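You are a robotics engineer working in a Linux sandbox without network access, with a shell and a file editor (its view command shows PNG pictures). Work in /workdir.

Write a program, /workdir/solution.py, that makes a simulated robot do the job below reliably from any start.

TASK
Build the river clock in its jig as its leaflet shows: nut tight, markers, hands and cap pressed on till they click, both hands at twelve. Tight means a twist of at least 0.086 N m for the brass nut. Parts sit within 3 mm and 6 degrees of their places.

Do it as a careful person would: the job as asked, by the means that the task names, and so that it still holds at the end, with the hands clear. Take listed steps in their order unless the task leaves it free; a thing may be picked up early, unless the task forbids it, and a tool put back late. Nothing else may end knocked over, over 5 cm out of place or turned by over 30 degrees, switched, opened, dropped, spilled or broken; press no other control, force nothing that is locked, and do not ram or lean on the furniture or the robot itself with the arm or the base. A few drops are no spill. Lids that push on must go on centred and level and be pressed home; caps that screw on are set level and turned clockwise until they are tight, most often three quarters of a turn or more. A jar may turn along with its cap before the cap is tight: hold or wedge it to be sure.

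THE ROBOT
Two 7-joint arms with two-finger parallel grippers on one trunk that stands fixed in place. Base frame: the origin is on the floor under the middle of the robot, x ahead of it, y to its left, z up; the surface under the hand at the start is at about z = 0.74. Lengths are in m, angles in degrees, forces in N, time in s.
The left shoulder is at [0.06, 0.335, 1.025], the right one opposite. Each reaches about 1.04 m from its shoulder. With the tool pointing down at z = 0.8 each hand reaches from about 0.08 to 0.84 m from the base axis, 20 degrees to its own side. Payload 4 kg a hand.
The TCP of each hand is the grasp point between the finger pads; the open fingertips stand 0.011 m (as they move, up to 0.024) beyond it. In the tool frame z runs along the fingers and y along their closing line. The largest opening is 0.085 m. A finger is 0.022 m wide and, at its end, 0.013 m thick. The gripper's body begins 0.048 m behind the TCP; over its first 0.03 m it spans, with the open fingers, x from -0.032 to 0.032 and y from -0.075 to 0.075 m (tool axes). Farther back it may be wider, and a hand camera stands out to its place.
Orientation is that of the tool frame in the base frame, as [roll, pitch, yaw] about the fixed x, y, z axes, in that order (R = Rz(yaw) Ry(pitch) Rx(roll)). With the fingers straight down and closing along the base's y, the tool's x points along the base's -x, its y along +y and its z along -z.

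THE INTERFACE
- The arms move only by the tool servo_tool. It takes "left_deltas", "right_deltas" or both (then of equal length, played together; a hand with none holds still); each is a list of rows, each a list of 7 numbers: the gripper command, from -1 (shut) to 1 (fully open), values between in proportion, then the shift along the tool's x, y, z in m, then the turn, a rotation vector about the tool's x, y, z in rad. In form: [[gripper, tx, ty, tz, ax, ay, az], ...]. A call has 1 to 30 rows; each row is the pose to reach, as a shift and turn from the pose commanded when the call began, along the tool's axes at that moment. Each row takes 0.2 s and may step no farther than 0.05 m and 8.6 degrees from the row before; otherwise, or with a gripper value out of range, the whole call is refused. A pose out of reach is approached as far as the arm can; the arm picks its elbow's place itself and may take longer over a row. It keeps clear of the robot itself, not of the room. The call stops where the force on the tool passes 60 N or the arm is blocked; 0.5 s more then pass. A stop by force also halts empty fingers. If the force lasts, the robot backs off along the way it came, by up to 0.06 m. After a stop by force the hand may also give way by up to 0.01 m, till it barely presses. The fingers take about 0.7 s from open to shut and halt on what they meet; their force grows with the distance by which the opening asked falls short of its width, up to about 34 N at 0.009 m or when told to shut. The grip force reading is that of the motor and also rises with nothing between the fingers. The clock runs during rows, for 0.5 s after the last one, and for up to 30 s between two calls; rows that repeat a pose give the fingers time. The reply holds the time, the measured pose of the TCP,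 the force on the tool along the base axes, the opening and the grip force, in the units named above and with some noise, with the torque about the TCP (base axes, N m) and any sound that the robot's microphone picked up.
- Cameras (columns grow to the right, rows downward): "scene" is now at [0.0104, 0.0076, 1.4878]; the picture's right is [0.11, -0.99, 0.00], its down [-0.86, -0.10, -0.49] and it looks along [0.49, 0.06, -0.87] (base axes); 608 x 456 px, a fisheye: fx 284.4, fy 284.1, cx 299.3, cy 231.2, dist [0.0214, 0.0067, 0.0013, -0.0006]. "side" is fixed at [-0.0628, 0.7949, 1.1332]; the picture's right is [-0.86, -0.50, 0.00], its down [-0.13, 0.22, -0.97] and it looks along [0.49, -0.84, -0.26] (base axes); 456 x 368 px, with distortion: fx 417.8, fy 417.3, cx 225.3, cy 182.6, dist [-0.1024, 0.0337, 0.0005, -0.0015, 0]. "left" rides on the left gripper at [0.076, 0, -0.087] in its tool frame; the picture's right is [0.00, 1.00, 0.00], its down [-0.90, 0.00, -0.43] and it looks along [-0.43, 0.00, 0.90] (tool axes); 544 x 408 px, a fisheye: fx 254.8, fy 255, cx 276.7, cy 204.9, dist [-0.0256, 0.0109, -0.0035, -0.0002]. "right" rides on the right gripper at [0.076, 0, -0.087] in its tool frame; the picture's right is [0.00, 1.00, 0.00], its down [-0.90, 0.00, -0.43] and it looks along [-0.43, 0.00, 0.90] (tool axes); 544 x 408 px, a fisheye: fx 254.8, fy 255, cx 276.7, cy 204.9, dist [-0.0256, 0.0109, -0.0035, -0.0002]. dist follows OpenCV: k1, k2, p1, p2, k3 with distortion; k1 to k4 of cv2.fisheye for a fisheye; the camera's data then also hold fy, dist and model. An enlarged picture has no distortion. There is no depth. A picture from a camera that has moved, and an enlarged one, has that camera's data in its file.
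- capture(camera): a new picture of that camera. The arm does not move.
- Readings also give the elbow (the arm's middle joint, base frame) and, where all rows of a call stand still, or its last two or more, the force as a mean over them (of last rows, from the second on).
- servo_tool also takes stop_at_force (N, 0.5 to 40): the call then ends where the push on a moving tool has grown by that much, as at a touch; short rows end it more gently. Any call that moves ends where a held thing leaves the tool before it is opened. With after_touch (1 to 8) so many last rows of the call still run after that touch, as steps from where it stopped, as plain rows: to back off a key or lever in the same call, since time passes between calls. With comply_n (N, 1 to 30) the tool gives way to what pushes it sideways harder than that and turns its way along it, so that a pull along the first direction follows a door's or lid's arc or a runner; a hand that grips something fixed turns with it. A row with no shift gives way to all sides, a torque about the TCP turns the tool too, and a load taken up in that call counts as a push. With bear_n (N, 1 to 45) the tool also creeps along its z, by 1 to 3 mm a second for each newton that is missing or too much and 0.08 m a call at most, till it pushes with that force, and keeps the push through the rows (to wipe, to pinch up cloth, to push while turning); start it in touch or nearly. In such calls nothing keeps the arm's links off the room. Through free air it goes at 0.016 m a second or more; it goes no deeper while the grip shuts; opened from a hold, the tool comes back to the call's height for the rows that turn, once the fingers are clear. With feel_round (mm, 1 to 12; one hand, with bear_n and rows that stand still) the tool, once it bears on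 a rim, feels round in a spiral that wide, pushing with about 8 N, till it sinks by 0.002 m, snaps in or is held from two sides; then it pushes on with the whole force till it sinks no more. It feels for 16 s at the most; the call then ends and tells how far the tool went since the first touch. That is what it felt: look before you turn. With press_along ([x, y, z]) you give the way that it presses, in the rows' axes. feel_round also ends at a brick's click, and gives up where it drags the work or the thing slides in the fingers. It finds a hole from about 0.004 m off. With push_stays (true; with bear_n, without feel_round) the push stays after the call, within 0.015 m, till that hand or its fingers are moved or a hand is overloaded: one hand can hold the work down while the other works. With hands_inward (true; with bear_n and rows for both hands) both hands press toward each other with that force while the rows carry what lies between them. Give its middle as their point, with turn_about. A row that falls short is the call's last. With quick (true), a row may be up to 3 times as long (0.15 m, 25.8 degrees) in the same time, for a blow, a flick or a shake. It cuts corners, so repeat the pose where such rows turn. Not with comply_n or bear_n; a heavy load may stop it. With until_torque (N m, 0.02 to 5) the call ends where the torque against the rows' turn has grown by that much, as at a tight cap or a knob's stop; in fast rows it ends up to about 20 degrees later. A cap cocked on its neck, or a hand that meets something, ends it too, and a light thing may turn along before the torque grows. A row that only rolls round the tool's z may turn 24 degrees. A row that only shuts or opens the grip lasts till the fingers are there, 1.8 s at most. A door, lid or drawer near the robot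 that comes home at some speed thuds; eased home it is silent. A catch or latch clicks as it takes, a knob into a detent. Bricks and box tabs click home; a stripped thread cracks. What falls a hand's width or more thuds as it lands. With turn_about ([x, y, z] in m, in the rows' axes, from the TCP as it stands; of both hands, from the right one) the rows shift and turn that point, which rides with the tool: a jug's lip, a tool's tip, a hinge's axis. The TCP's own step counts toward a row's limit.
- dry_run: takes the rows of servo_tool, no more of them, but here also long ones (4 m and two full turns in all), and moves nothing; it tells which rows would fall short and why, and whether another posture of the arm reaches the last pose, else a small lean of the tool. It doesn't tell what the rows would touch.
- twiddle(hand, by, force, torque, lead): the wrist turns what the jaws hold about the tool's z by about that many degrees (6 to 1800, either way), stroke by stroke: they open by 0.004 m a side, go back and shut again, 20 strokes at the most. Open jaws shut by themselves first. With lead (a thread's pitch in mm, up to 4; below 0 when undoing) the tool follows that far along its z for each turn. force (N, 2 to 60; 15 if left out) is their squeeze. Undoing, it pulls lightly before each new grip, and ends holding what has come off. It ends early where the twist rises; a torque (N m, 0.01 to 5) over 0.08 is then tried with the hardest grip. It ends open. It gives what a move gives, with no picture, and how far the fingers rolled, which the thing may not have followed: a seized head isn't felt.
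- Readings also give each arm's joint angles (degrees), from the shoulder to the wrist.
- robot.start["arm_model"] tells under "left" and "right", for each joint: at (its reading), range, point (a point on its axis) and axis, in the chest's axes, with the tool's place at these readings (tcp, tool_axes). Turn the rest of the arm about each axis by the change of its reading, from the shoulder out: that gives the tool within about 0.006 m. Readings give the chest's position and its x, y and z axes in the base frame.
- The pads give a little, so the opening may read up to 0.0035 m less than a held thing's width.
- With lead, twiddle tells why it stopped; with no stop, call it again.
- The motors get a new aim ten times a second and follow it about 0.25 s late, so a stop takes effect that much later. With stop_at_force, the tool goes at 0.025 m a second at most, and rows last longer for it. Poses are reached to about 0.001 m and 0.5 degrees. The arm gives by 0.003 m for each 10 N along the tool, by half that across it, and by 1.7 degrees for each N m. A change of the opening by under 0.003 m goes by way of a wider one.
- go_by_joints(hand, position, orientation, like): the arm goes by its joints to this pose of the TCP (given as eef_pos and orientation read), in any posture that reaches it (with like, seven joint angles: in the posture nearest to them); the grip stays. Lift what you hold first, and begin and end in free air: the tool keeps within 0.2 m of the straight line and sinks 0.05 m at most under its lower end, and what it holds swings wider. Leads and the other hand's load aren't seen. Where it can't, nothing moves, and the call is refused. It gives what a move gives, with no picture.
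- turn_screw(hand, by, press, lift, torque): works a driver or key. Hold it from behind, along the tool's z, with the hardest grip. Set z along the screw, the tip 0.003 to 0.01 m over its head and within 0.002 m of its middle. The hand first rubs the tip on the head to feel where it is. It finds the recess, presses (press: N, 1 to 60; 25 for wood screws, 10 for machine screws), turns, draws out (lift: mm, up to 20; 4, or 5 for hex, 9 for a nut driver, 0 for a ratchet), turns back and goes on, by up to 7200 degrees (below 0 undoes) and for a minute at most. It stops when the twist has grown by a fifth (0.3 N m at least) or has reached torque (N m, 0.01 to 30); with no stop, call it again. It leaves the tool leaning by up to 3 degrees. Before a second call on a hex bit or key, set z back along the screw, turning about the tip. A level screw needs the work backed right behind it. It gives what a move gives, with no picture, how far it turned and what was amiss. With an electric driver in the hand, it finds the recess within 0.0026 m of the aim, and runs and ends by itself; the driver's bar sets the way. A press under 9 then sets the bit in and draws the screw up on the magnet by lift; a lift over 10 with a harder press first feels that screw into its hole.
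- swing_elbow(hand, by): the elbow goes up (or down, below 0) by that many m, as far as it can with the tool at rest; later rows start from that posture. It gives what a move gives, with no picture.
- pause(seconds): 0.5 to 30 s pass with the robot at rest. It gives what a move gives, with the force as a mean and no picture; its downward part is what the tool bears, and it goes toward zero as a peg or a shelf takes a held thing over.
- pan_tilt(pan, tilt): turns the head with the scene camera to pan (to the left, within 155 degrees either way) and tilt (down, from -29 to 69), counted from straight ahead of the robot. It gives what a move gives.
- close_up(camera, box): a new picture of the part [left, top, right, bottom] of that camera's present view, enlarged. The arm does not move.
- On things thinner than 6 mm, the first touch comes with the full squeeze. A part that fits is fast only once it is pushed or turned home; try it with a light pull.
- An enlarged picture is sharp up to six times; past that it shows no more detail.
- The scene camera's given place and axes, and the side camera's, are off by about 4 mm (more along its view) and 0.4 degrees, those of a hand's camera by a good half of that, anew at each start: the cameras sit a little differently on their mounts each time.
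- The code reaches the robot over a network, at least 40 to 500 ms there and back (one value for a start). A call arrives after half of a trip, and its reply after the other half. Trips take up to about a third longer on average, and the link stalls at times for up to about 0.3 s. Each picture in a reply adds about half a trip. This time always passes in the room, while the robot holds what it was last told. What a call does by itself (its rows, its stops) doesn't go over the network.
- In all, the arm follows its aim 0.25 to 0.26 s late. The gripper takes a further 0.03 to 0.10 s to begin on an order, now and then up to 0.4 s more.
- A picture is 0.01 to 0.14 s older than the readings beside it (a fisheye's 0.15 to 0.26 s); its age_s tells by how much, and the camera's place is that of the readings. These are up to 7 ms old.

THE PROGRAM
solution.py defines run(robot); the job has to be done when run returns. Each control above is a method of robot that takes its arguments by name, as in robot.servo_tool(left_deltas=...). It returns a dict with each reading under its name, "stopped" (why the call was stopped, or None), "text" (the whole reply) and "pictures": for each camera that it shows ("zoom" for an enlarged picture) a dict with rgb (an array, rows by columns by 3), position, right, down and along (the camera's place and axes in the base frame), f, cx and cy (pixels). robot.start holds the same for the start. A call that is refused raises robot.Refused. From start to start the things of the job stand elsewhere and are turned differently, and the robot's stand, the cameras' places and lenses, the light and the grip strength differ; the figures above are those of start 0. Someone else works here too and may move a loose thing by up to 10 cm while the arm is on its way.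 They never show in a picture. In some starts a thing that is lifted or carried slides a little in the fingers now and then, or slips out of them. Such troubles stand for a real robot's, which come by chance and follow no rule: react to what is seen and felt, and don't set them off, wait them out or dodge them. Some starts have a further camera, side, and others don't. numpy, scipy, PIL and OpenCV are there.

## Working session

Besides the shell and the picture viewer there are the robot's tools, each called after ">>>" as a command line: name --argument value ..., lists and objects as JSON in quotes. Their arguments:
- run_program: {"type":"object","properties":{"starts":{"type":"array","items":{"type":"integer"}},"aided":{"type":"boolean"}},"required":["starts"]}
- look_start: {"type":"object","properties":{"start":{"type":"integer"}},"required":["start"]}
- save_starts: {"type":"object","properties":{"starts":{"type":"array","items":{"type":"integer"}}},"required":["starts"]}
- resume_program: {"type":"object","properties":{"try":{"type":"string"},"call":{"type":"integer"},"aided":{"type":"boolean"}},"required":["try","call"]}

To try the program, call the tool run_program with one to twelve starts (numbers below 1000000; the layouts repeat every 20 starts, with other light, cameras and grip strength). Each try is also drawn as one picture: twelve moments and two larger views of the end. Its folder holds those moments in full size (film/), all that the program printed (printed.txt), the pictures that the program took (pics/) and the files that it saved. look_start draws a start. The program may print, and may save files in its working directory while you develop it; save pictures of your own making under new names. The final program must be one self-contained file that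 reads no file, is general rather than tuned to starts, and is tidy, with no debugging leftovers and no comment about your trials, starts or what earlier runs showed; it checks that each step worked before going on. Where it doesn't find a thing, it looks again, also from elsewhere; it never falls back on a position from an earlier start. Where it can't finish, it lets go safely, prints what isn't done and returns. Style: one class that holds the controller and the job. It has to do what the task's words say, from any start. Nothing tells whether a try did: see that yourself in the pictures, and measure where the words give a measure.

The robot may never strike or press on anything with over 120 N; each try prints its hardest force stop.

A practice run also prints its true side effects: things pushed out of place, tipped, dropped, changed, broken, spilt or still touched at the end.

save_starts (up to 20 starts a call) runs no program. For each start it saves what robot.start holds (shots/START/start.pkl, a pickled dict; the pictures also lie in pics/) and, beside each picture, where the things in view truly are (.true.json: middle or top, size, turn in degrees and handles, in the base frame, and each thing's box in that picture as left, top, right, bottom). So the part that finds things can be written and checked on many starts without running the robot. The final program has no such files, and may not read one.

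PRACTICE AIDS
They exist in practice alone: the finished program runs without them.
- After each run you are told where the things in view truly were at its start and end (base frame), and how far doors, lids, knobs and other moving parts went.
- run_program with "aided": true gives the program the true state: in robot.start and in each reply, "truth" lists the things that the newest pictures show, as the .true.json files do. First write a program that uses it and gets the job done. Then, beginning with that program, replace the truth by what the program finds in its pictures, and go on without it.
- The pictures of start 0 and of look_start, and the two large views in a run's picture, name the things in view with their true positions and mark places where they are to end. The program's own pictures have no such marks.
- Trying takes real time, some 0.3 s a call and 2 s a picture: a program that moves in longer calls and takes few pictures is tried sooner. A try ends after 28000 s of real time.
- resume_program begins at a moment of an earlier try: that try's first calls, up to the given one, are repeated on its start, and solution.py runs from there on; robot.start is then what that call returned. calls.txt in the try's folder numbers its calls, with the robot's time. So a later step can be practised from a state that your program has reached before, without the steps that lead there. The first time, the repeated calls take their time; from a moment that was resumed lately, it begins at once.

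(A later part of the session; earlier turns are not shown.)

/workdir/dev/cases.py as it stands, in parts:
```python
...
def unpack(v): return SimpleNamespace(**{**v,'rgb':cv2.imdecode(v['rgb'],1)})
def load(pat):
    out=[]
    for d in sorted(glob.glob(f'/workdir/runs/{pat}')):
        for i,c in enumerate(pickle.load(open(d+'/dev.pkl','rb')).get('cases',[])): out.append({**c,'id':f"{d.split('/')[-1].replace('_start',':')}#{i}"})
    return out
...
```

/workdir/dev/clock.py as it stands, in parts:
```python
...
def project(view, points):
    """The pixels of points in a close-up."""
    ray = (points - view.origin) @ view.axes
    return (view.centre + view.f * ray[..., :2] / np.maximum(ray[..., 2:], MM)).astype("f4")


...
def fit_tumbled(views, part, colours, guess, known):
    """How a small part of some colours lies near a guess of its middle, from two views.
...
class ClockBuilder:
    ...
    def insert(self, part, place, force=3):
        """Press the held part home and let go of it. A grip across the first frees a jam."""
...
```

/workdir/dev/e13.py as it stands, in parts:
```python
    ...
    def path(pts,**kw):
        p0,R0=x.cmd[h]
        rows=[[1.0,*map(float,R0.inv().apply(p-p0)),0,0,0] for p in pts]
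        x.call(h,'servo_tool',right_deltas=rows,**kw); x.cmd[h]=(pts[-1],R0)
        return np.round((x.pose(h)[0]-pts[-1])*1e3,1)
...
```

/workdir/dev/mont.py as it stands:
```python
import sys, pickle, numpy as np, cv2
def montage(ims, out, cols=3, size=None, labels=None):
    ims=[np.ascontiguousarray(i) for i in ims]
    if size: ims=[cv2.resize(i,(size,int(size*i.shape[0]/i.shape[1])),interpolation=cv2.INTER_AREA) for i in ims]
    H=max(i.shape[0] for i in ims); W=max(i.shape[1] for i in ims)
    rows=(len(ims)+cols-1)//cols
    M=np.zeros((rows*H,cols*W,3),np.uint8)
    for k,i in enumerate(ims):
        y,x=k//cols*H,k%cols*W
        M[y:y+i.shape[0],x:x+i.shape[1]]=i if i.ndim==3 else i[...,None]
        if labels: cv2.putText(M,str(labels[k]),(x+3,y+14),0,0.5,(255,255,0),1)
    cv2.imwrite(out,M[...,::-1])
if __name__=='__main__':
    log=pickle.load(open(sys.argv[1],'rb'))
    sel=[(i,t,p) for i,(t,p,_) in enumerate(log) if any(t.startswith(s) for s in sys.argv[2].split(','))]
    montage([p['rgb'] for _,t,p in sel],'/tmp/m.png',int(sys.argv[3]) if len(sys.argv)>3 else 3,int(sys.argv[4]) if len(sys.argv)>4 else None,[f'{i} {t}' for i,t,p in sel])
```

```bash
cd /workdir; sed -n 315,534p runs/049_start38/trace.txt | grep -v "^[0-9]* t[0-9.]* \(rise\|settle<travel\|lean\|park\)" | grep -v CHANGES | cut -c1-150 | head -150; cat dev/cases.py; cat /tmp/c.py
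```

```text
== step 18 hour hand after call 364
    FIT#69 see<grasp score 0.64 at [511.8 -240.3 756.0] yaw -0.7 d [4.3 4.2 0.0] -0.7
367 t745.7 settle<descend r [511.8 -239.9 780.5] 180.3,-0.1,-0.5 F[-0.1 0.7 -0.1] op24.7
369 t748.4 settle<descend r [512.4 -239.8 781.2] 180.3,-0.2,-0.5 F[-0.1 0.5 -0.2] op24.7
370 t749.5 grip<take r [512.4 -239.8 781.1] 180.3,-0.2,-0.5 F[0.1 0.6 -0.5] op13.4
    DROP at [466.8 69.9 890.1]
373 t757.4 settle<bring r [466.8 70.7 890.6] 180.0,-0.1,-2.2 F[-0.8 -0.3 0.0] op21.4
376 t761.0 grip<settle r [466.2 69.6 910.7] 180.0,-0.1,-2.2 F[0.0 -0.2 -1.2] op0.0
!!  hour hand RuntimeError('forced drop')
    TUMBLED#0 HOUR ev 306 score 0.82 guess [476.2 46.0 832.0] at [481.8 48.7 827.2] yaw -4 tilt 0
    PLAN cost 53 yaw -4 lean -0 later 0 tips [459.3 50.2 826.0] plain False ground 0.826
386 t794.1 pick_up<retrieve r [458.7 49.6 876.9] 180.3,0.2,-4.1 F[-0.2 0.3 0.8] op24.9 stopped in row 11 (right hand): touch
387 t795.9 pick_up<retrieve r [460.4 52.1 922.0] 180.2,0.1,-4.1 F[-0.1 -0.7 0.3] op24.9
!!  hour hand RuntimeError('the fingers met something on their way down')
    TUMBLED#1 HOUR ev 317 score 0.83 guess [481.8 48.7 827.2] at [480.6 49.5 826.6] yaw -4 tilt 0
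    PLAN cost 88 yaw -19 lean -0 later 0 tips [465.1 50.6 826.0] plain False ground 0.826
395 t827.0 pick_up<retrieve r [465.1 51.1 877.4] 179.9,-0.3,-18.8 F[0.4 -0.6 -0.2] op24.7 stopped in row 11 (right hand): touch
396 t828.7 pick_up<retrieve r [466.2 50.6 920.4] 179.9,-0.2,-18.7 F[-0.5 0.2 0.4] op24.7
!!  hour hand RuntimeError('the fingers met something on their way down')
    TUMBLED#2 HOUR ev 298 score 0.77 guess [480.6 49.5 826.6] at [480.7 47.6 827.8] yaw -4 tilt 0
    PLAN cost 99 yaw 11 lean -0 later 0 tips [465.2 48.7 826.0] plain False ground 0.826
402 t851.4 pick_up<retrieve r [467.0 48.6 876.4] 180.0,0.0,11.1 F[0.1 -0.9 1.1] op24.8 stopped in row 11 (right hand): touch
403 t853.3 pick_up<retrieve r [463.6 49.6 923.0] 179.9,0.0,11.1 F[0.6 0.1 -0.4] op24.8
!!  hour hand RuntimeError('the fingers met something on their way down')
    TUMBLED#3 HOUR ev 296 score 0.79 guess [480.7 47.6 827.8] at [481.2 48.9 826.8] yaw -4 tilt 0
    PLAN cost 116 yaw -4 lean -0 later 0 tips [458.7 50.4 826.0] plain False ground 0.826
409 t879.6 pick_up<retrieve r [456.6 50.9 877.1] 180.1,0.2,-4.3 F[-0.2 0.4 0.9] op25.2 stopped in row 11 (right hand): touch
410 t881.3 pick_up<retrieve r [458.5 48.4 918.9] 180.0,0.2,-4.3 F[-1.2 1.1 -0.3] op25.0
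!!  hour hand RuntimeError('the fingers met something on their way down')
    TUMBLED#4 HOUR ev 310 score 0.81 guess [481.2 48.9 826.8] at [480.8 49.5 824.9] yaw -4 tilt 0
    PLAN cost 128 yaw -34 lean -0 later 0 tips [471.1 46.6 826.0] plain False ground 0.826
418 t914.4 pick_up<retrieve r [471.6 47.5 861.4] 179.8,-0.3,-33.8 F[-0.8 0.6 0.7] op25.0
419 t916.8 pick_up<retrieve r [472.5 46.4 852.0] 179.8,-0.3,-33.8 F[-0.5 -0.8 1.1] op25.0 stopped in row 8 (right hand): touch
420 t918.0 grip<take r [471.9 46.8 852.8] 179.9,-0.3,-33.8 F[-0.1 0.7 1.0] op13.1
422 t920.5 shift<comes_loose r [472.9 47.1 856.5] 179.9,-0.3,-33.8 F[-0.5 0.0 -0.1] op13.1
423 t922.2 comes_loose<pick_up r [472.9 47.1 856.1] 179.8,-0.3,-33.8 F[0.0 -1.0 0.1] op13.1
424 t924.3 pick_up<retrieve r [470.0 46.6 922.7] 179.8,-0.3,-33.8 F[-1.1 0.4 -0.2] op13.1
427 t935.9 shift<probe r [407.9 -225.3 780.5] 180.0,0.2,123.8 F[0.2 -0.6 1.2] op13.1 stopped in row 17 (right hand): touch
428 t936.9 grip<lay_down r [408.0 -225.3 780.5] 180.0,0.2,123.8 F[0.0 0.9 0.0] op22.9
429 t939.2 shift<lay_down r [407.6 -226.2 826.0] 180.0,0.2,123.8 F[0.4 -0.2 -0.1] op22.9
    TUMBLED#5 HOUR ev 300 score 0.76 guess [403.0 -219.8 761.0] at [398.9 -223.5 757.2] yaw 146 tilt 0
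    PLAN cost 2 yaw 146 lean -0 later 0 tips [411.7 -232.2 754.0] plain True ground 0.754
    FIT#70 see<grasp score 0.67 at [410.7 -231.3 754.0] yaw 147.7 d [-1.0 0.9 0.0] 1.7
438 t963.6 settle<descend r [409.7 -230.8 780.4] 180.1,0.1,147.7 F[-0.2 -0.4 -0.4] op23.9
440 t966.4 settle<descend r [411.9 -230.7 779.6] 180.1,0.1,147.7 F[-0.5 -0.7 0.8] op23.9
441 t967.5 grip<take r [411.8 -230.7 779.6] 180.1,0.1,147.7 F[-0.8 -0.5 0.2] op13.8
444 t974.1 settle<bring r [434.3 -98.6 797.0] 180.2,0.3,25.3 F[0.3 0.2 -0.1] op13.8
    DROP at [440.2 -69.1 833.6]
445 t976.7 settle<bring r [440.1 -70.2 891.5] 179.9,0.1,-2.4 F[0.3 0.3 0.2] op21.8
448 t980.4 grip<settle r [441.3 -69.0 910.0] 179.8,0.1,-2.4 F[1.1 0.2 -0.1] op0.0
!!  hour hand RuntimeError('forced drop')
    TUMBLED#6 HOUR ev 308 score 0.80 guess [438.6 -68.3 747.0] at [444.5 -62.2 742.7] yaw 14 tilt -3
    PLAN cost 122 yaw 44 lean -0 later -3 tips [424.4 -70.8 740.0] plain False ground 0.740
458 t1013.6 pick_up<retrieve r [424.6 -71.1 776.3] 180.1,0.0,44.0 F[-0.2 -1.0 1.4] op24.7
459 t1015.9 pick_up<retrieve r [424.4 -71.2 764.3] 180.1,0.0,44.1 F[-0.4 -0.1 2.7] op24.7
460 t1017.0 grip<take r [424.5 -71.0 764.7] 180.1,0.0,44.0 F[0.5 0.8 3.0] op13.6
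462 t1019.4 shift<comes_loose r [424.7 -70.9 768.7] 180.1,0.0,44.1 F[-0.5 0.7 0.5] op13.6
463 t1021.1 comes_loose<pick_up r [424.7 -70.9 768.5] 180.1,0.0,44.1 F[0.0 -0.3 1.3] op13.6
464 t1023.2 pick_up<retrieve r [424.2 -71.0 833.8] 180.1,0.0,44.1 F[1.0 -0.5 0.6] op13.6
468 t1034.8 shift<probe r [415.7 -238.3 779.6] 180.0,2.4,123.7 F[-0.4 0.7 -0.2] op13.6 stopped in row 16 (right hand): touch
469 t1035.8 grip<lay_down r [415.8 -238.2 779.7] 179.9,2.5,124.0 F[-0.4 0.2 0.1] op23.6
470 t1038.1 shift<lay_down r [415.4 -236.9 823.7] 179.9,2.5,124.0 F[-0.1 0.5 0.4] op23.6
    TUMBLED#7 HOUR ev 315 score 0.78 guess [403.1 -219.8 760.3] at [406.4 -221.1 757.9] yaw 120 tilt 0
    PLAN cost 1 yaw 120 lean -0 later 0 tips [414.2 -234.6 754.0] plain True ground 0.754
    FIT#71 see<grasp score 0.61 at [412.6 -233.0 756.0] yaw 119.1 d [-1.6 1.6 0.0] -0.9
479 t1060.8 settle<descend r [413.3 -233.9 781.8] 179.9,0.0,119.3 F[-0.2 -0.6 -0.3] op24.9
480 t1061.9 grip<take r [413.3 -233.0 784.1] 179.9,0.0,119.3 F[-5.3 -1.8 18.3] op9.2
481 t1063.4 grip<take r [413.4 -232.8 784.4] 179.9,0.0,119.3 F[-0.2 -0.2 -0.3] op24.9
!!  hour hand RuntimeError('the fingers missed it')
== step 19 minute hand after call 481
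    FIT#72 see<grasp score 0.66 at [509.7 -292.7 756.0] yaw -0.6 d [3.1 3.8 0.0] -0.6
487 t1076.4 settle<descend r [509.9 -292.6 782.3] 180.0,0.1,-0.4 F[0.3 -1.0 -0.7] op24.9
488 t1077.5 grip<take r [509.9 -292.9 782.5] 180.0,0.1,-0.4 F[1.2 -0.3 -0.7] op13.7
    DROP at [482.9 -69.5 853.5]
491 t1084.2 settle<bring r [481.6 -53.4 892.2] 179.9,-0.1,-2.1 F[0.3 0.5 -0.7] op21.4
494 t1087.7 grip<settle r [481.2 -51.6 910.8] 179.9,-0.1,-2.1 F[0.5 0.1 -0.1] op0.0
!!  minute hand RuntimeError('forced drop')
    TUMBLED#8 MINUTE ev 345 score 0.79 guess [493.5 -73.4 747.0] at [499.2 -71.4 740.0] yaw 346 tilt 0
    PLAN cost 144 yaw -44 lean -30 later -20 tips [472.5 -61.3 745.5] plain False ground 0.740
503 t1123.7 travel<pick_up r [507.4 -93.5 915.2] 180.0,-0.2,-44.2 F[-0.1 0.6 0.4] op25.1
507 t1131.6 pick_up<retrieve r [485.7 -74.2 776.7] 179.9,30.1,-44.2 F[-0.3 0.1 0.1] op25.1
508 t1134.3 pick_up<retrieve r [480.7 -68.8 766.6] 179.9,30.1,-44.2 F[-0.1 -0.1 0.6] op25.1 stopped in row 8 (right hand): touch
509 t1135.5 grip<take r [480.8 -68.7 767.0] 180.0,30.1,-44.2 F[0.8 0.2 0.8] op12.5
511 t1138.0 shift<comes_loose r [482.2 -68.4 768.9] 180.0,30.1,-44.1 F[-0.3 0.9 0.0] op12.5
512 t1139.6 comes_loose<pick_up r [482.2 -68.6 768.7] 180.0,30.1,-44.2 F[0.0 1.2 0.3] op12.5
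513 t1141.9 pick_up<retrieve r [507.6 -94.2 826.1] 180.0,30.0,-44.2 F[0.6 1.1 -0.7] op12.5
518 t1153.5 travel<lay_down r [416.8 -226.4 914.4] 180.0,0.1,117.0 F[-0.2 0.7 -0.9] op12.5
519 t1154.4 travel<lay_down r [412.6 -233.4 913.4] 180.1,0.0,123.9 F[0.1 -1.0 0.7] op12.5
523 t1162.6 shift<probe r [412.3 -233.6 784.3] 180.2,20.0,124.2 F[-0.2 -0.1 1.8] op12.5 stopped in row 15 (right hand): touch
524 t1163.7 grip<lay_down r [412.3 -233.6 784.3] 180.2,20.0,124.2 F[0.6 -0.6 -0.3] op22.9
525 t1166.0 shift<lay_down r [406.4 -226.3 825.9] 180.0,20.0,124.1 F[-0.4 0.3 -0.4] op22.9
    TUMBLED#9 MINUTE ev 330 score 0.70 guess [400.0 -215.2 753.3] at [392.6 -219.9 757.4] yaw 144 tilt 0
    PLAN cost 2 yaw 144 lean -0 later 0 tips [410.7 -233.0 754.0] plain True ground 0.754
    FIT#73 see<grasp score 0.43 at [409.0 -233.8 756.0] yaw 142.5 d [-1.7 -0.8 0.0] -1.5
536 t1195.7 settle<descend r [408.6 -234.4 783.9] 179.8,0.0,142.7 F[-0.3 0.5 1.0] op23.7 stopped in row 6 (right hand): touch
537 t1201.4 grip<take r [409.3 -232.9 785.7] 179.8,0.0,142.7 F[0.4 0.0 4.1] op0.1
538 t1203.3 grip<take r [409.0 -233.0 785.8] 179.9,0.0,142.7 F[-0.1 -0.1 -1.0] op24.9
!!  minute hand RuntimeError('the fingers missed it')
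    TUMBLED#10 MINUTE ev 350 score 0.81 guess [392.6 -219.9 757.4] at [392.8 -219.6 756.1] yaw 134 tilt 0
    PLAN cost 1 yaw 134 lean -0 later 0 tips [408.4 -235.7 754.0] plain True ground 0.754
    FIT#74 see<grasp score 0.66 at [408.3 -234.6 754.0] yaw 133.8 d [-0.1 1.1 0.0] -0.2
547 t1229.9 settle<descend r [407.3 -234.5 783.4] 180.0,0.2,133.7 F[0.0 0.4 0.6] op24.6 stopped in row 6 (right hand): touch
!!  minute hand RuntimeError('the fingers met something on their way down')
    TUMBLED#11 MINUTE ev 360 score 0.81 guess [392.8 -219.6 756.1] at [393.2 -220.5 754.5] yaw 134 tilt 0
    PLAN cost 51 yaw 134 lean -0 later 0 tips [408.8 -236.7 754.0] plain True ground 0.754
    FIT#75 see<grasp score 0.66 at [408.2 -235.8 754.0] yaw 133.8 d [-0.6 0.8 0.0] -0.2
556 t1257.1 settle<descend r [408.3 -236.1 782.1] 179.9,0.2,133.8 F[-0.5 0.9 0.4] op25.0 stopped in row 6 (right hand): touch
!!  minute hand RuntimeError('the fingers met something on their way down')
    TUMBLED#12 MINUTE ev 361 score 0.82 guess [393.2 -220.5 754.5] at [393.5 -220.1 754.0] yaw 134 tilt 0
    PLAN cost 70 yaw 119 lean -0 later -0 tips [409.0 -236.2 754.0] plain False ground 0.754
564 t1284.5 pick_up<retrieve r [409.6 -236.0 790.5] 180.4,0.1,119.0 F[0.4 0.1 -0.9] op24.8
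565 t1286.4 pick_up<retrieve r [410.2 -236.1 784.1] 180.3,0.2,119.0 F[-0.2 -0.7 0.5] op24.8 stopped in row 6 (right hand): touch
566 t1288.5 pick_up<retrieve r [407.1 -236.3 848.6] 180.3,0.2,119.0 F[0.4 0.0 0.0] op24.8
!!  minute hand RuntimeError('the fingers met something on their way down')
    TUMBLED#13 MINUTE ev 360 score 0.82 guess [393.5 -220.1 754.0] at [393.1 -219.7 755.6] yaw 134 tilt 0
    PLAN cost 101 yaw 134 lean -0 later 0 tips [408.7 -235.8 754.0] plain True ground 0.754
574 t1317.3 pick_up<retrieve r [408.6 -236.1 790.2] 180.1,-0.3,133.9 F[-0.3 -0.7 -0.5] op24.9
575 t1319.1 pick_up<retrieve r [408.9 -235.7 784.5] 180.1,-0.2,133.9 F[-0.5 0.1 0.2] op24.9 stopped in row 5 (right hand): touch
576 t1321.1 pick_up<retrieve r [408.4 -237.2 850.6] 180.1,-0.2,133.9 F[-0.4 -0.5 -0.2] op24.9
!!  minute hand RuntimeError('the fingers met something on their way down')
    TUMBLED#14 MINUTE ev 358 score 0.82 guess [393.1 -219.7 755.6] at [393.4 -220.1 756.6] yaw 134 tilt 0
    PLAN cost 105 yaw 104 lean -0 later 0 tips [409.0 -236.2 754.0] plain False ground 0.754
584 t1350.6 pick_up<retrieve r [410.4 -236.2 790.8] 179.9,0.0,103.9 F[0.8 1.4 0.4] op24.6
585 t1352.3 pick_up<retrieve r [409.2 -236.5 784.7] 179.9,0.0,103.9 F[0.4 -0.1 -0.3] op24.6 stopped in row 5 (right hand): touch
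586 t1354.4 pick_up<retrieve r [408.6 -236.1 848.0] 179.8,0.0,103.9 F[0.3 0.4 -0.3] op24.6
!!  minute hand RuntimeError('the fingers met something on their way down')
== step 20 cap after call 586
"""cases.py RUNGLOB [from] [to] [refit]: montage of the tumbled fits"""
import sys,pickle,glob,time,cv2,numpy as np
sys.path.insert(0,'/workdir/dev')
import clock; from clock import *
from mont import montage
def unpack(v): return SimpleNamespace(**{**v,'rgb':cv2.imdecode(v['rgb'],1)})
def load(pat):
    out=[]
    for d in sorted(glob.glob(f'/workdir/runs/{pat}')):
        for i,c in enumerate(pickle.load(open(d+'/dev.pkl','rb')).get('cases',[])): out.append({**c,'id':f"{d.split('/')[-1].replace('_start',':')}#{i}"})
    return out
def tiles(views,part,f,size=190):
    ims=[]
    for v in views:
        hs=[cv2.convexHull(project(v,tumbled(f.yaw,f.tilt).apply(s)+f.middle))[:,0] for s in solids(part)]; uv=np.concatenate(hs).repeat(2,0)
        c=project(v,f.middle); r=v.f*(0.022+part.middle[0])/np.linalg.norm(v.origin-f.middle); k=size/2/r
        A=np.array([[k,0,size/2-k*c[0]],[0,k,size/2-k*c[1]]]); im=cv2.warpAffine(v.rgb,A,(size,size),flags=cv2.INTER_AREA)
        for p in (uv@A[:,:2].T+A[:,2])[::2]: cv2.circle(im,tuple(np.round(p*16).astype(int)),10,(255,0,255),-1,cv2.LINE_AA,4)
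        ims.append(im)
    return np.concatenate(ims,1)
if __name__=='__main__':
    a=sys.argv[1:]+[None]*3; cs=load(a[0])[int(a[1] or 0):int(a[2] or 999)]; ims=[];labs=[]
    for c in cs:
        part=getattr(clock,c['part']); views=[unpack(v) for v in c['views']]
        f=fit_tumbled(views,part,c['colours'].astype(float),c['guess'],[(getattr(clock,n),q) for n,q in c['known']]) if a[3] else SimpleNamespace(**c['found'])
        t=c['truth'][0] if c['truth'] else None
        ims.append(tiles(views,part,f)); labs.append(f"{c['id'].split(':')[1]} {c['part'][:3]} s{f.score:.2f} e{f.evidence:.0f} t{f.tilt:.0f}"+(f"/{t['tilt']} d{np.linalg.norm(f.middle-t['centre'])*1000:.0f}" if t else ''))
    montage(ims,'/tmp/m.png',4,None,labs)
import sys; sys.path.insert(0,'/workdir/dev')
from cases import *
cs={c['id']:c for c in load('04[0267]_*')}; ims=[];labs=[]
for i in sys.argv[1].split(','):
    c=cs[i]; part=getattr(clock,c['part']); views=[unpack(v) for v in c['views']]
    f=fit_tumbled(views,part,c['colours'].astype(float),c['guess'],[(getattr(clock,n),q) for n,q in c['known']]) if len(sys.argv)>2 else SimpleNamespace(**c['found'])
    ims.append(tiles(views,part,f,240)); labs.append(f"{i} {c['part'][:3]} s{f.score:.2f} e{f.evidence:.0f} t{f.tilt:.0f}")
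montage(ims,'/tmp/m.png',3,None,labs)
```

```bash
cd /workdir; sed -i "s/load('04\[0267\]_\*')/load('04[02679]_*')/" /tmp/c.py; python3 /tmp/c.py "049:32#1,049:32#9,049:32#20,049:38#0,049:38#5,049:38#6,049:38#7,049:38#8,049:38#9,049:38#10,049:32#13,049:32#21"; ls runs/049_start32/film
```

```text
00_0s.png
01_54s.png
02_107s.png
03_204s.png
04_347s.png
05_536s.png
06_813s.png
07_1019s.png
08_1264s.png
09_1670s.png
10_2075s.png
11_2439s.png
```

View /tmp/m.png

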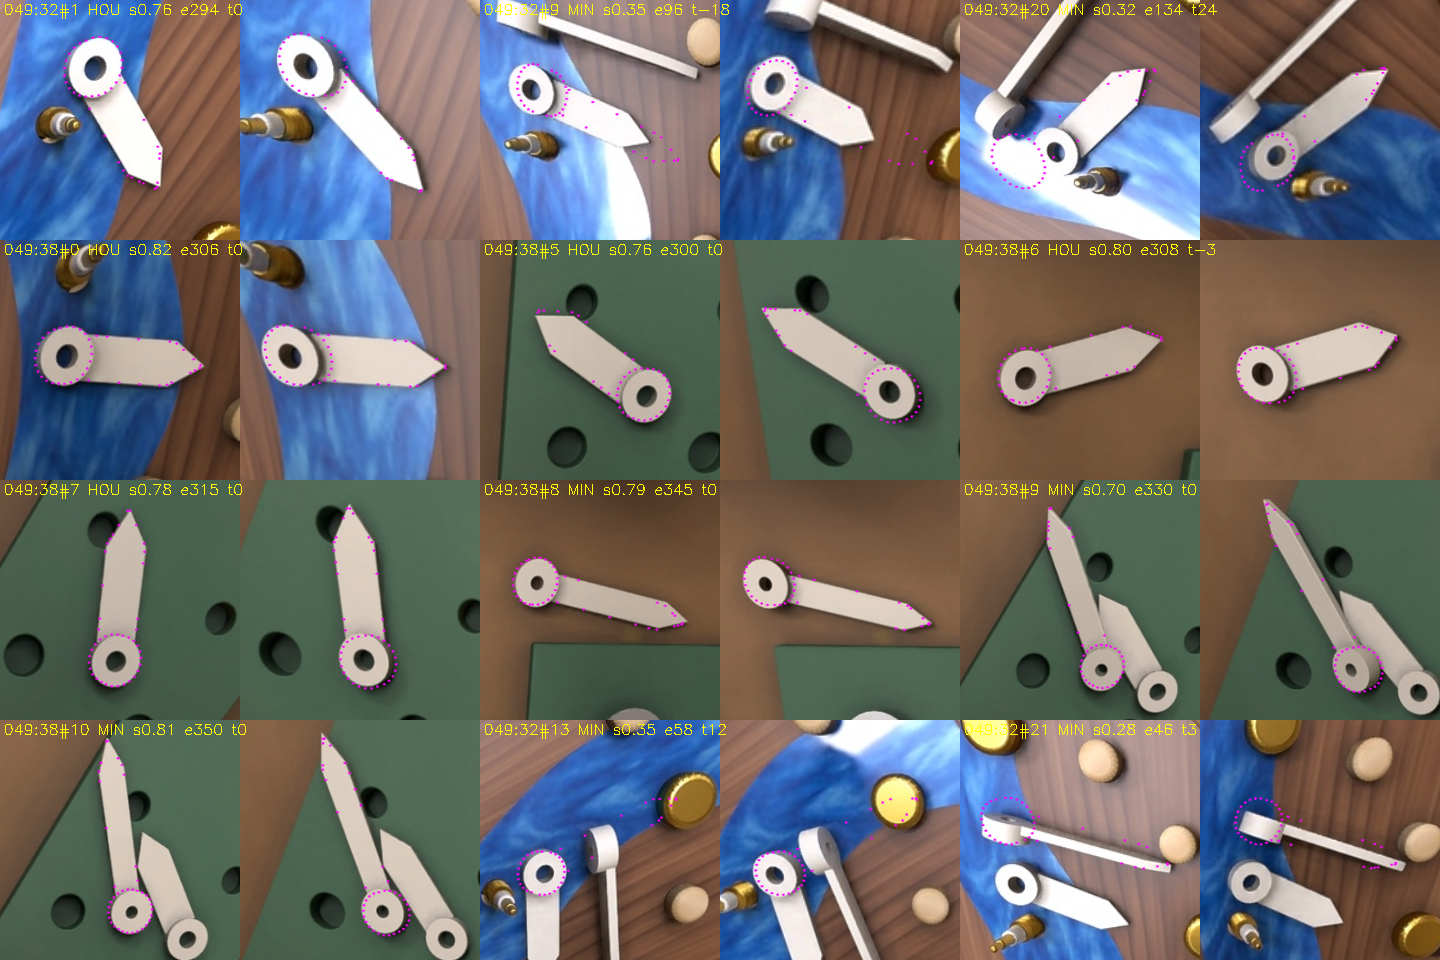

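```bash
cd /workdir; awk '/marker 8 after/,0' runs/049_start33/trace.txt | grep "DROP\|CHANGES\|TUMBLED\|!!" | cut -c1-170 | head -48
```

```text
    DROP at [416.8 -19.0 874.7]
!!  marker 8 RuntimeError('forced drop')
    CHANGES [513.0 171.5] [517.5 141.5] [483.0 139.5] [492.1 164.6]
    CHANGES [521.2 5.4] [507.5 169.8] [519.0 134.2] [408.0 -28.0] [483.0 140.5] [556.0 -2.5] [444.0 75.0] [445.0 85.0]
    CHANGES [719.9 -434.4] [517.9 -5.5] [410.0 -27.5] [698.0 -450.5] [675.0 -452.0] [554.5 0.0]
    TUMBLED#14 MAPLE ev 41 score 0.30 guess [414.9 -27.8 747.0] at [407.7 -4.3 758.3] yaw 266 tilt 78
    TUMBLED#15 MAPLE ev 9 score 0.13 guess [398.9 67.3 832.0] at [372.1 67.4 795.3] yaw 90 tilt 60
    TUMBLED#16 MAPLE ev -11 score 0.14 guess [437.2 126.6 827.9] at [412.5 122.9 859.5] yaw 232 tilt 150
    TUMBLED#17 MAPLE ev -1 score 0.17 guess [386.0 -252.0 754.5] at [361.1 -230.5 752.2] yaw 94 tilt 114
    TUMBLED#18 MAPLE ev 10 score 0.15 guess [442.0 147.7 832.0] at [418.8 158.0 829.3] yaw 259 tilt 24
    CHANGES [432.1 33.8] [420.2 176.1] [465.9 170.8] [466.0 -4.4] [446.7 158.8] [423.3 -32.5] [535.3 125.1] [454.4 11.0]
    TUMBLED#19 MAPLE ev -1 score 0.15 guess [421.1 93.1 832.0] at [414.4 107.1 822.2] yaw 8 tilt 6
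    TUMBLED#20 MAPLE ev 7 score 0.23 guess [421.5 34.1 832.0] at [431.8 19.2 823.5] yaw 143 tilt 6
    TUMBLED#21 MAPLE ev 56 score 0.31 guess [425.3 4.0 763.0] at [415.4 -10.5 762.2] yaw 184 tilt 48
    TUMBLED#22 MAPLE ev 42 score 0.28 guess [389.8 81.0 832.0] at [371.5 63.8 751.8] yaw 266 tilt 96
    TUMBLED#23 MAPLE ev 7 score 0.25 guess [466.1 17.9 832.0] at [463.2 12.5 824.9] yaw 221 tilt 18
    CHANGES [442.8 -13.7] [313.5 420.0] [294.1 -264.4] [418.9 182.9] [341.1 131.5] [405.1 29.9] [309.0 -33.1] [611.1 4.9]
    TUMBLED#24 MAPLE ev 16 score 0.19 guess [408.5 68.7 832.0] at [379.1 63.5 808.3] yaw 289 tilt 48
    TUMBLED#25 MAPLE ev 31 score 0.27 guess [440.3 -8.4 832.0] at [418.1 -15.7 787.6] yaw 157 tilt 18
    TUMBLED#26 MAPLE ev 1 score 0.22 guess [481.0 171.3 747.0] at [477.2 146.5 682.7] yaw 326 tilt 150
    TUMBLED#27 MAPLE ev 1 score 0.19 guess [418.4 -76.1 747.0] at [403.8 -95.0 755.4] yaw 0 tilt 36
    TUMBLED#28 MAPLE ev -31 score 0.03 guess [466.8 -50.4 747.0] at [462.6 -67.5 795.5] yaw 30 tilt 24
    TUMBLED#29 MAPLE ev 2 score 0.13 guess [500.4 121.3 832.0] at [528.7 145.3 829.9] yaw 349 tilt 138
!!  marker 8 RuntimeError("it isn't to be seen")
    CHANGES [513.5 171.5] [517.3 142.4] [483.0 139.5] [492.1 164.6]
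    CHANGES [519.8 5.8] [513.0 171.5] [518.3 136.4] [410.0 -27.5] [491.4 162.4] [483.0 140.0] [556.0 -3.0] [444.0 75.0]
    CHANGES [698.3 -449.4] [516.5 -5.6] [750.7 -427.3] [410.0 -27.5] [554.5 3.0]
    TUMBLED#30 MAPLE ev 36 score 0.30 guess [414.9 -27.8 747.0] at [412.7 -9.3 765.3] yaw 165 tilt 54
    TUMBLED#31 MAPLE ev 18 score 0.17 guess [398.9 67.3 832.0] at [372.3 67.1 793.3] yaw 94 tilt 54
    TUMBLED#32 MAPLE ev 0 score 0.18 guess [437.2 126.6 827.9] at [413.1 107.5 828.3] yaw 338 tilt 42
    TUMBLED#33 MAPLE ev 5 score 0.18 guess [386.0 -252.0 754.5] at [361.4 -231.4 753.1] yaw 94 tilt 114
    TUMBLED#34 MAPLE ev 4 score 0.20 guess [441.3 145.7 832.0] at [444.6 167.2 815.5] yaw 180 tilt 90
    CHANGES [456.6 41.7] [485.9 -3.7] [451.5 -256.8] [456.0 197.7] [476.5 -26.0] [440.0 86.5] [422.1 -31.2] [414.4 220.2]
    TUMBLED#35 MAPLE ev -0 score 0.17 guess [420.1 92.2 832.0] at [414.0 107.2 825.5] yaw 311 tilt 36
    TUMBLED#36 MAPLE ev 16 score 0.17 guess [408.2 61.8 832.0] at [378.9 63.5 808.4] yaw 285 tilt 60
    TUMBLED#37 MAPLE ev 0 score 0.16 guess [410.1 49.0 832.0] at [413.1 42.3 830.1] yaw 202 tilt 18
    TUMBLED#38 MAPLE ev 5 score 0.23 guess [461.4 24.4 832.0] at [462.8 12.3 824.4] yaw 203 tilt 12
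    CHANGES [433.8 -21.5] [307.1 8.4] [419.6 184.6] [413.5 72.0] [419.6 149.8] [431.7 109.6] [316.5 66.0] [316.5 437.5]
    TUMBLED#39 MAPLE ev 7 score 0.24 guess [376.2 -127.1 747.0] at [400.5 -135.2 756.7] yaw 165 tilt 18
    TUMBLED#40 MAPLE ev 33 score 0.23 guess [408.5 73.3 832.0] at [376.1 81.6 819.1] yaw 37 tilt 84
    TUMBLED#41 MAPLE ev 3 score 0.22 guess [364.0 -215.1 747.0] at [388.9 -209.9 756.3] yaw 34 tilt 36
    TUMBLED#42 MAPLE ev 17 score 0.32 guess [352.4 -294.3 747.0] at [379.2 -289.1 755.1] yaw 64 tilt 36
    TUMBLED#43 MAPLE ev 20 score 0.23 guess [502.5 124.3 832.0] at [514.1 154.8 832.8] yaw 330 tilt 36
!!  marker 8 RuntimeError("it isn't to be seen")
    CHANGES [513.0 171.5] [516.5 142.0] [482.5 139.5] [492.0 166.0]
    CHANGES [519.7 5.3] [507.5 147.5] [410.0 -27.5] [483.0 140.0] [556.0 -3.0] [444.0 75.0] [445.0 85.0] [486.4 112.5]
    CHANGES [696.9 -434.9] [516.4 -5.7] [750.8 -425.7] [410.0 -27.5] [671.8 -442.1] [698.0 -450.5]
    TUMBLED#44 MAPLE ev 43 score 0.30 guess [414.9 -27.8 747.0] at [408.3 -4.2 760.2] yaw 274 tilt 78
```

```bash
cd /workdir; cat > /tmp/full.py <<'E'
import sys; sys.path.insert(0,'/workdir/dev')
from cases import *
ims=[];labs=[]
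for i in sys.argv[1].split(','):
    run=i.split('#')[0].replace(':','_start'); c=load(run)[int(i.split('#')[1])]
    for v in c['views']:
        v=unpack(v); im=v.rgb.copy(); p=project(v,np.array(c['guess'])); cv2.circle(im,tuple(p.astype(int)),4,(255,0,255),-1)
        ims.append(cv2.resize(im,(340,340),interpolation=cv2.INTER_AREA)); labs.append(f"{i} eye {np.round(v.origin*1000)}")
montage(ims,'/tmp/m.png',4,None,labs)
E
python3 /tmp/full.py "049:33#14,049:33#21,049:33#30,049:33#44"
```

```text
(no output)
```

View /tmp/m.png

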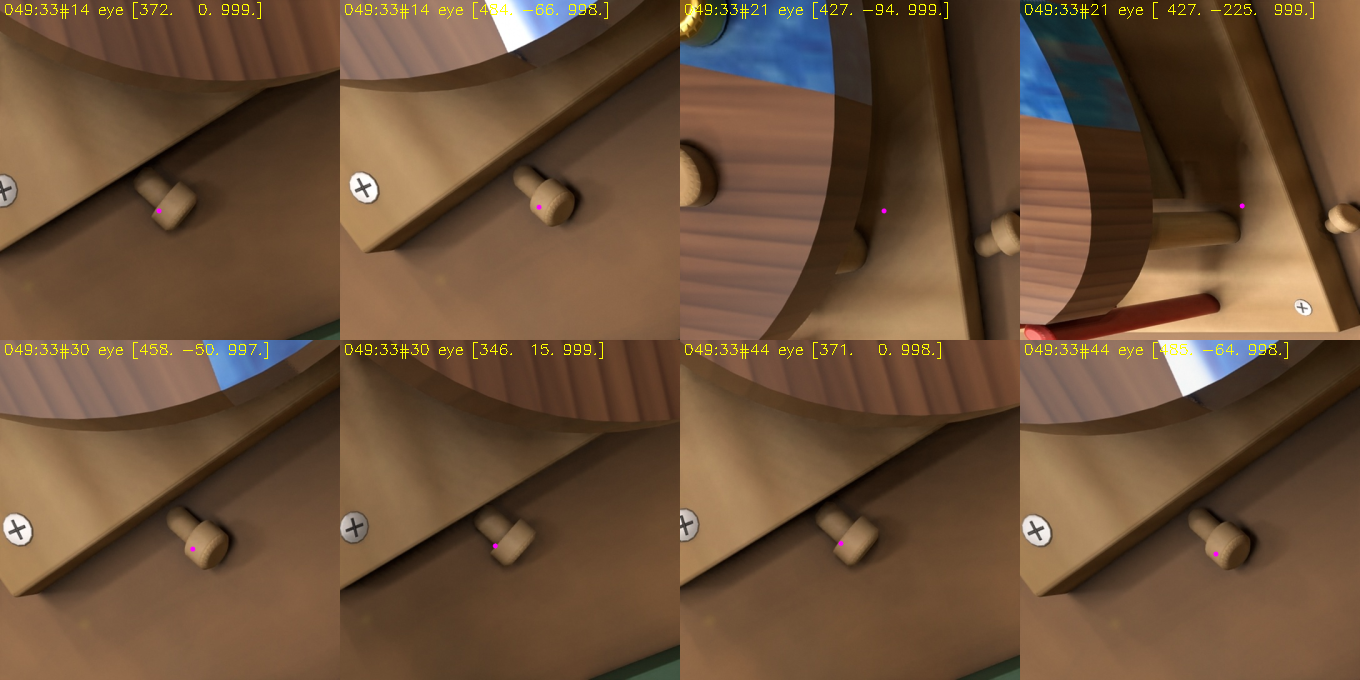

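```bash
cd /workdir; nproc; cat dev/tv.py | head -50; cat > /tmp/nocol.py <<'E'
import sys; sys.path.insert(0,'/workdir/dev')
from cases import *
from multiprocessing import Pool
cv2.setNumThreads(1)
cs=[c for c in load('04[79]_*') if c['found']['score']<=0.5]
def job(i):
    c=cs[i]; part=getattr(clock,c['part']); views=[unpack(v) for v in c['views']]
    f=fit_tumbled(views,part,np.zeros((48,48,48)),c['guess'],[(getattr(clock,n),q) for n,q in c['known']])
    return c['id'],c['part'],c['found']['score'],vars(f)
print(len(cs))
with Pool(4) as p: out=p.map(job,range(len(cs)),1)
pickle.dump(out,open('/tmp/nocol.pkl','wb'))
E
timeout 560 python3 /tmp/nocol.py
```

```text
2
import sys,pickle; sys.path.insert(0,'/workdir/dev')
from cases import *
cv2.setNumThreads(1)
rows={r[0]:r for r in pickle.load(open('/tmp/feat.pkl','rb'))}
cs=[]
for c in load('04[0267]_*'):
    r=rows.get(c['id']); t=None; tilt=None
    if c['truth'] and np.linalg.norm(c['truth'][0]['centre']-c['guess'])<0.03: t=np.array(c['truth'][0]['centre']); tilt=c['truth'][0]['tilt']
    elif '1009' in c['id']:
        t=np.array([.4845,-.028,.7455] if int(c['id'].split('#')[1])<59 else [.489,-.020,.7455]); tilt=76
        if np.linalg.norm(t-c['guess'])>0.03: t=None
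    elif r and r[3][:,1].mean()>0.55 and r[2]>0.15: t=r[4]; tilt=r[7]
    if t is None and not (r and r[2]>0.2): continue
    if c['part']=='RUBBER' and r and r[2]>0.58: continue
    cs.append((c,t,tilt))
for par in eval(sys.argv[1]):
    good=[];bad=[];false=[]
    for c,t,tilt in cs:
        part=getattr(clock,c['part'])
        f=fit_tumbled([unpack(v) for v in c['views']],part,c['colours'].astype(float),c['guess'],[(getattr(clock,n),q) for n,q in c['known']])
        if t is None: false.append((round(float(f.score),2),c['id']))
        elif np.linalg.norm(f.middle-t)<0.0055 and abs(abs(f.tilt)-abs(tilt))<25: good.append(f.score)
        else: bad.append(f"{c['id'][1:]} {c['part'][:3]} s{f.score:.2f} d{np.linalg.norm(f.middle-t)*1000:.0f} t{f.tilt:.0f}/{tilt:.0f}")
    print(par,'good',len(good),np.round(sorted(good)[:5],2),'\n bad',bad,'\n false',sorted(false)[-6:],flush=True)
656
```

```bash
cd /workdir; pkill -f nocol.py; cat > /tmp/nocol.py <<'E'
import sys; sys.path.insert(0,'/workdir/dev')
from cases import *
import collections
cv2.setNumThreads(1)
cs=[];n=collections.Counter()
for c in load('04[79]_*'):
    k=c['id'].split('#')[0]+c['part']
    if c['found']['score']<=0.5 and n[k]<(22 if c['part'] in('MAPLE','CAP') else 6): n[k]+=1; cs.append(c)
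print(len(cs),n,flush=True); out=[]
for c in cs[int(sys.argv[1])::2]:
    part=getattr(clock,c['part']); views=[unpack(v) for v in c['views']]
    f=fit_tumbled(views,part,np.zeros((48,48,48)),c['guess'],[(getattr(clock,n),q) for n,q in c['known']])
    out.append((c['id'],c['part'],c['found']['score'],vars(f)))
pickle.dump(out,open(f'/tmp/nocol{sys.argv[1]}.pkl','wb'))
E
export OMP_NUM_THREADS=1; (timeout 560 python3 /tmp/nocol.py 0 & timeout 560 python3 /tmp/nocol.py 1 >/dev/null; wait)
python3 - <<'E'
import pickle,numpy as np
o=pickle.load(open('/tmp/nocol0.pkl','rb'))+pickle.load(open('/tmp/nocol1.pkl','rb'))
for i,p,s,f in sorted(o,key=lambda r:-r[3]['score'])[:30]: print(i,p,f"{s:.2f} -> {f['score']:.2f} ev {f['evidence']:.0f}",np.round(f['middle']*1000),f['tilt'])
E
```

```text
149 Counter({'047:1009MAPLE': 22, '049:33MAPLE': 22, '049:34CAP': 22, '049:35MAPLE': 17, '049:38CAP': 7, '047:1000BRASS': 6, '047:1007RUBBER': 6, '049:32MINUTE': 6, '049:37MAPLE': 6, '047:1001BRASS': 5, '049:35BRASS': 5, '049:34HOUR': 4, '049:36BRASS': 4, '049:1009MAPLE': 3, '049:31MAPLE': 3, '049:36HOUR': 3, '047:1008BRASS': 2, '049:36CAP': 2, '047:1001MAPLE': 1, '047:1004MAPLE': 1, '047:1006CAP': 1, '049:36MINUTE': 1})
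047:1006#2 CAP 0.45 -> 0.85 ev 61 [493.  40. 830.] -12
047:1008#1 BRASS 0.43 -> 0.82 ev 72 [496.  44. 835.] 0
047:1009#4 MAPLE 0.05 -> 0.81 ev 57 [463. 134. 826.] 18
047:1001#4 BRASS 0.41 -> 0.81 ev 71 [494.  42. 833.] 12
047:1008#0 BRASS 0.29 -> 0.80 ev 77 [526.  74. 832.] 48
047:1001#3 BRASS 0.41 -> 0.79 ev 79 [ 434. -123.  748.] 78
047:1001#0 BRASS 0.29 -> 0.78 ev 77 [481. -32. 748.] 90
047:1009#3 MAPLE 0.21 -> 0.76 ev 62 [483. -27. 745.] 72
047:1009#11 MAPLE -0.16 -> 0.70 ev 45 [ 446. -126.  749.] 6
047:1009#19 MAPLE 0.19 -> 0.69 ev 58 [486. -28. 747.] 78
047:1009#0 MAPLE 0.24 -> 0.69 ev 58 [485. -28. 745.] 78
047:1001#5 MAPLE 0.45 -> 0.69 ev 46 [443.  44. 830.] 168
049:34#18 CAP 0.33 -> 0.67 ev 45 [467.  71. 846.] 6
049:33#30 MAPLE 0.30 -> 0.67 ev 55 [417. -26. 747.] 66
047:1009#18 MAPLE 0.20 -> 0.66 ev 55 [486. -30. 751.] 72
049:33#14 MAPLE 0.30 -> 0.66 ev 55 [417. -25. 745.] 78
047:1004#0 MAPLE 0.34 -> 0.60 ev 49 [419. -43. 747.] 78
049:38#31 CAP 0.43 -> 0.58 ev 37 [ 510. -174.  751.] -12
049:34#29 CAP 0.31 -> 0.54 ev 32 [380.  45. 814.] 96
049:34#16 CAP 0.34 -> 0.53 ev 31 [379.  43. 815.] 84
047:1007#0 RUBBER 0.13 -> 0.52 ev 48 [369. 187. 761.] 90
049:34#19 CAP 0.44 -> 0.52 ev 39 [ 558. -198.  751.] 150
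049:34#34 CAP 0.31 -> 0.52 ev 30 [379.  43. 813.] 84
047:1009#6 MAPLE -0.04 -> 0.48 ev 29 [446. 154. 821.] 24
049:1009#1 MAPLE 0.15 -> 0.48 ev 30 [380.  44. 811.] 30
049:33#18 MAPLE 0.15 -> 0.46 ev 28 [448. 151. 834.] 138
049:35#30 MAPLE 0.13 -> 0.46 ev 26 [445. 148. 829.] 162
049:34#30 CAP 0.45 -> 0.46 ev 26 [474.   9. 829.] 6
049:34#22 CAP 0.42 -> 0.45 ev 26 [525.  45. 830.] -12
049:34#24 CAP 0.45 -> 0.45 ev 26 [530.  78. 831.] 0
```

```bash
cd /workdir; awk '/marker 12 after/,/marker 4 after/' runs/049_start35/trace.txt | grep "DROP\|TUMBLED\|!!\|PLAN\|grip<take\|shift<probe\|FIT" | grep -v "score 0.[0-4]" | cut -c1-135 | head -70
```

```text
    FIT#35 see<grasp score 0.51 at [432.3 -216.6 756.0] yaw 90.0 d [2.8 2.4 0.0] 0.0
94 t182.2 grip<take r [431.5 -216.9 782.7] 179.9,-0.2,90.2 F[-0.5 0.0 0.3] op15.4
    DROP at [481.8 -68.8 859.2]
!!  marker 12 RuntimeError('forced drop')
    TUMBLED#0 BRASS ev 78 score 0.78 guess [461.5 -49.2 747.0] at [463.7 -47.2 748.3] yaw 41 tilt 78
    PLAN cost 119 yaw 131 lean 30 later 0 tips [461.8 -46.0 745.5] plain False ground 0.740
118 t234.6 grip<take r [470.4 -56.0 768.4] 179.9,-30.0,131.0 F[1.1 0.1 3.1] op18.4
128 t252.7 shift<probe r [497.3 40.9 854.0] 179.8,-0.1,124.1 F[0.6 0.7 0.8] op17.7 stopped in row 17 (right hand): touch
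    TUMBLED#1 BRASS ev 74 score 0.73 guess [496.8 40.8 833.0] at [497.7 36.4 834.4] yaw 26 tilt 78
    PLAN cost 7 yaw 26 lean -10 later 66 tips [500.2 37.6 827.9] plain False ground 0.826
142 t280.9 grip<take r [505.0 39.6 850.9] 179.9,9.8,25.9 F[0.8 -0.7 4.1] op15.8
156 t303.9 shift<probe r [504.6 29.1 845.5] 179.6,-65.9,124.4 F[-0.1 0.4 1.1] op15.8 stopped in row 15 (right hand): touch
    TUMBLED#2 BRASS ev 72 score 0.73 guess [496.8 40.8 833.0] at [496.8 41.4 838.0] yaw 143 tilt 30
    PLAN cost 2 yaw 143 lean -0 later 30 tips [495.1 42.7 834.3] plain True ground 0.826
173 t337.9 grip<take r [495.8 43.8 859.9] 180.0,0.0,143.0 F[-0.1 -0.1 0.5] op16.0
182 t353.2 shift<probe r [502.3 33.8 855.4] 179.9,-29.8,124.1 F[0.4 0.4 0.2] op16.0 stopped in row 13 (right hand): touch
    TUMBLED#3 BRASS ev 75 score 0.70 guess [496.8 40.8 833.0] at [497.1 39.1 834.2] yaw 300 tilt 78
    PLAN cost 10 yaw -60 lean -10 later 66 tips [498.5 36.6 827.9] plain False ground 0.826
198 t386.0 grip<take r [499.6 32.8 852.4] 180.0,10.0,-60.1 F[-1.0 -0.9 1.9] op15.5
213 t411.9 shift<probe r [505.0 27.8 845.6] 180.0,-66.1,124.2 F[-0.4 0.3 0.2] op15.5 stopped in row 15 (right hand): touch
!!  marker 12 RuntimeError("it won't stand up")
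    TUMBLED#4 BRASS ev 100 score 0.80 guess [496.8 40.8 833.0] at [493.9 42.1 835.4] yaw 68 tilt 12
    PLAN cost 2 yaw 158 lean -0 later 0 tips [493.8 42.0 834.2] plain True ground 0.826
234 t443.8 grip<take r [495.8 42.2 859.8] 180.1,-0.2,158.0 F[0.0 -0.2 0.7] op15.8
    FIT#39 see<grasp score 0.50 at [412.9 -104.3 756.0] yaw 90.0 d [2.4 0.7 0.0] 0.0
258 t494.1 grip<take r [413.4 -104.3 781.0] 179.9,0.2,89.7 F[-0.7 0.7 0.1] op15.5
    DROP at [458.3 -10.4 875.0]
!!  marker 3 RuntimeError('forced drop')
    TUMBLED#10 BRASS ev 100 score 0.83 guess [476.7 -118.5 747.0] at [480.7 -116.1 739.5] yaw 0 tilt 6
    PLAN cost 2 yaw 90 lean -0 later 0 tips [480.6 -116.1 740.0] plain True ground 0.740
298 t586.1 grip<take r [480.6 -117.0 764.1] 179.9,0.1,90.0 F[-1.1 0.1 1.2] op16.1
306 t602.6 shift<probe r [498.6 40.0 850.7] 180.0,0.0,123.9 F[-0.3 0.3 0.2] op16.1 stopped in row 21 (right hand): touch
    TUMBLED#11 BRASS ev 90 score 0.80 guess [496.7 40.8 833.0] at [497.2 41.1 826.5] yaw -8 tilt 6
    PLAN cost 0 yaw 82 lean -0 later 0 tips [497.1 41.2 826.0] plain True ground 0.826
318 t627.5 grip<take r [497.8 40.0 849.4] 180.0,0.1,82.0 F[-0.4 0.1 1.0] op16.1
324 t641.2 shift<probe r [498.0 39.2 850.1] 180.0,0.1,123.8 F[-0.6 0.2 0.8] op16.1 stopped in row 19 (right hand): touch
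    TUMBLED#12 BRASS ev 94 score 0.78 guess [496.7 40.8 833.0] at [496.6 39.6 827.8] yaw 8 tilt 0
    PLAN cost 0 yaw 83 lean -0 later 0 tips [496.6 39.6 826.0] plain True ground 0.826
336 t667.0 grip<take r [496.9 39.9 849.0] 180.0,0.0,82.9 F[-1.5 -0.4 5.0] op16.1
342 t680.4 shift<probe r [495.6 40.8 850.1] 180.3,-0.1,123.8 F[-0.8 0.0 0.3] op16.1 stopped in row 19 (right hand): touch
    TUMBLED#13 BRASS ev 68 score 0.74 guess [496.7 40.8 833.0] at [498.5 39.8 829.8] yaw 172 tilt 6
    PLAN cost 0 yaw 82 lean -0 later -0 tips [498.6 39.8 829.5] plain True ground 0.826
356 t707.6 grip<take r [498.0 43.2 861.7] 179.9,0.0,81.7 F[-0.4 -0.5 0.5] op9.5
357 t708.6 grip<take r [498.0 43.2 861.7] 179.9,0.0,81.7 F[1.2 0.5 0.1] op27.7
!!  marker 3 RuntimeError('the fingers missed it')
    TUMBLED#14 BRASS ev 93 score 0.77 guess [498.5 39.8 829.8] at [499.5 40.7 828.4] yaw 176 tilt 12
    PLAN cost 2 yaw 101 lean -0 later 3 tips [499.6 40.9 826.0] plain True ground 0.826
367 t729.7 grip<take r [499.1 40.1 849.8] 180.1,0.1,100.8 F[0.7 -0.7 1.5] op15.8
373 t742.6 shift<probe r [497.9 39.6 851.5] 180.2,-3.1,124.2 F[-0.5 -0.6 1.0] op15.8 stopped in row 18 (right hand): touch
    TUMBLED#15 BRASS ev 119 score 0.78 guess [496.7 40.8 833.0] at [498.4 40.1 827.8] yaw 157 tilt 18
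    PLAN cost 1 yaw 67 lean -0 later -0 tips [498.6 40.0 826.0] plain True ground 0.826
385 t767.9 grip<take r [498.2 40.2 850.2] 180.0,0.0,66.9 F[0.0 -0.2 0.4] op15.9
391 t782.0 shift<probe r [496.6 41.8 848.9] 180.0,0.0,124.1 F[-0.9 0.1 -0.1] op15.9 stopped in row 20 (right hand): touch
    TUMBLED#16 BRASS ev 89 score 0.76 guess [496.7 40.8 833.0] at [498.3 40.4 832.2] yaw 307 tilt 162
    PLAN cost 67 yaw -53 lean -10 later 66 tips [498.8 39.8 827.9] plain False ground 0.826
405 t811.8 grip<take r [501.6 37.6 852.2] 180.0,9.8,-53.0 F[-0.8 0.6 1.7] op15.7
421 t839.3 shift<probe r [507.5 25.1 845.5] 180.1,-65.9,124.1 F[-0.3 0.7 -0.2] op15.7 stopped in row 15 (right hand): touch
    TUMBLED#17 BRASS ev 135 score 0.75 guess [496.7 40.8 833.0] at [502.1 33.4 832.2] yaw 124 tilt 78
    PLAN cost 6 yaw 124 lean -10 later 66 tips [500.4 35.9 827.9] plain False ground 0.826
440 t870.7 grip<take r [499.1 39.1 850.9] 180.0,9.8,123.8 F[-0.9 -0.7 4.4] op15.8
453 t889.5 shift<probe r [505.7 27.0 846.2] 179.9,-65.8,124.1 F[-1.0 -0.3 0.5] op15.8 stopped in row 14 (right hand): touch
!!  marker 3 RuntimeError("it won't stand up")
    TUMBLED#18 BRASS ev 109 score 0.80 guess [496.7 40.8 833.0] at [495.8 42.7 835.3] yaw 60 tilt 6
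    PLAN cost 2 yaw 150 lean -0 later -0 tips [495.7 42.6 834.9] plain True ground 0.826
470 t916.9 grip<take r [496.9 40.9 861.7] 180.1,-0.1,150.0 F[0.8 -0.1 -0.2] op16.2
```

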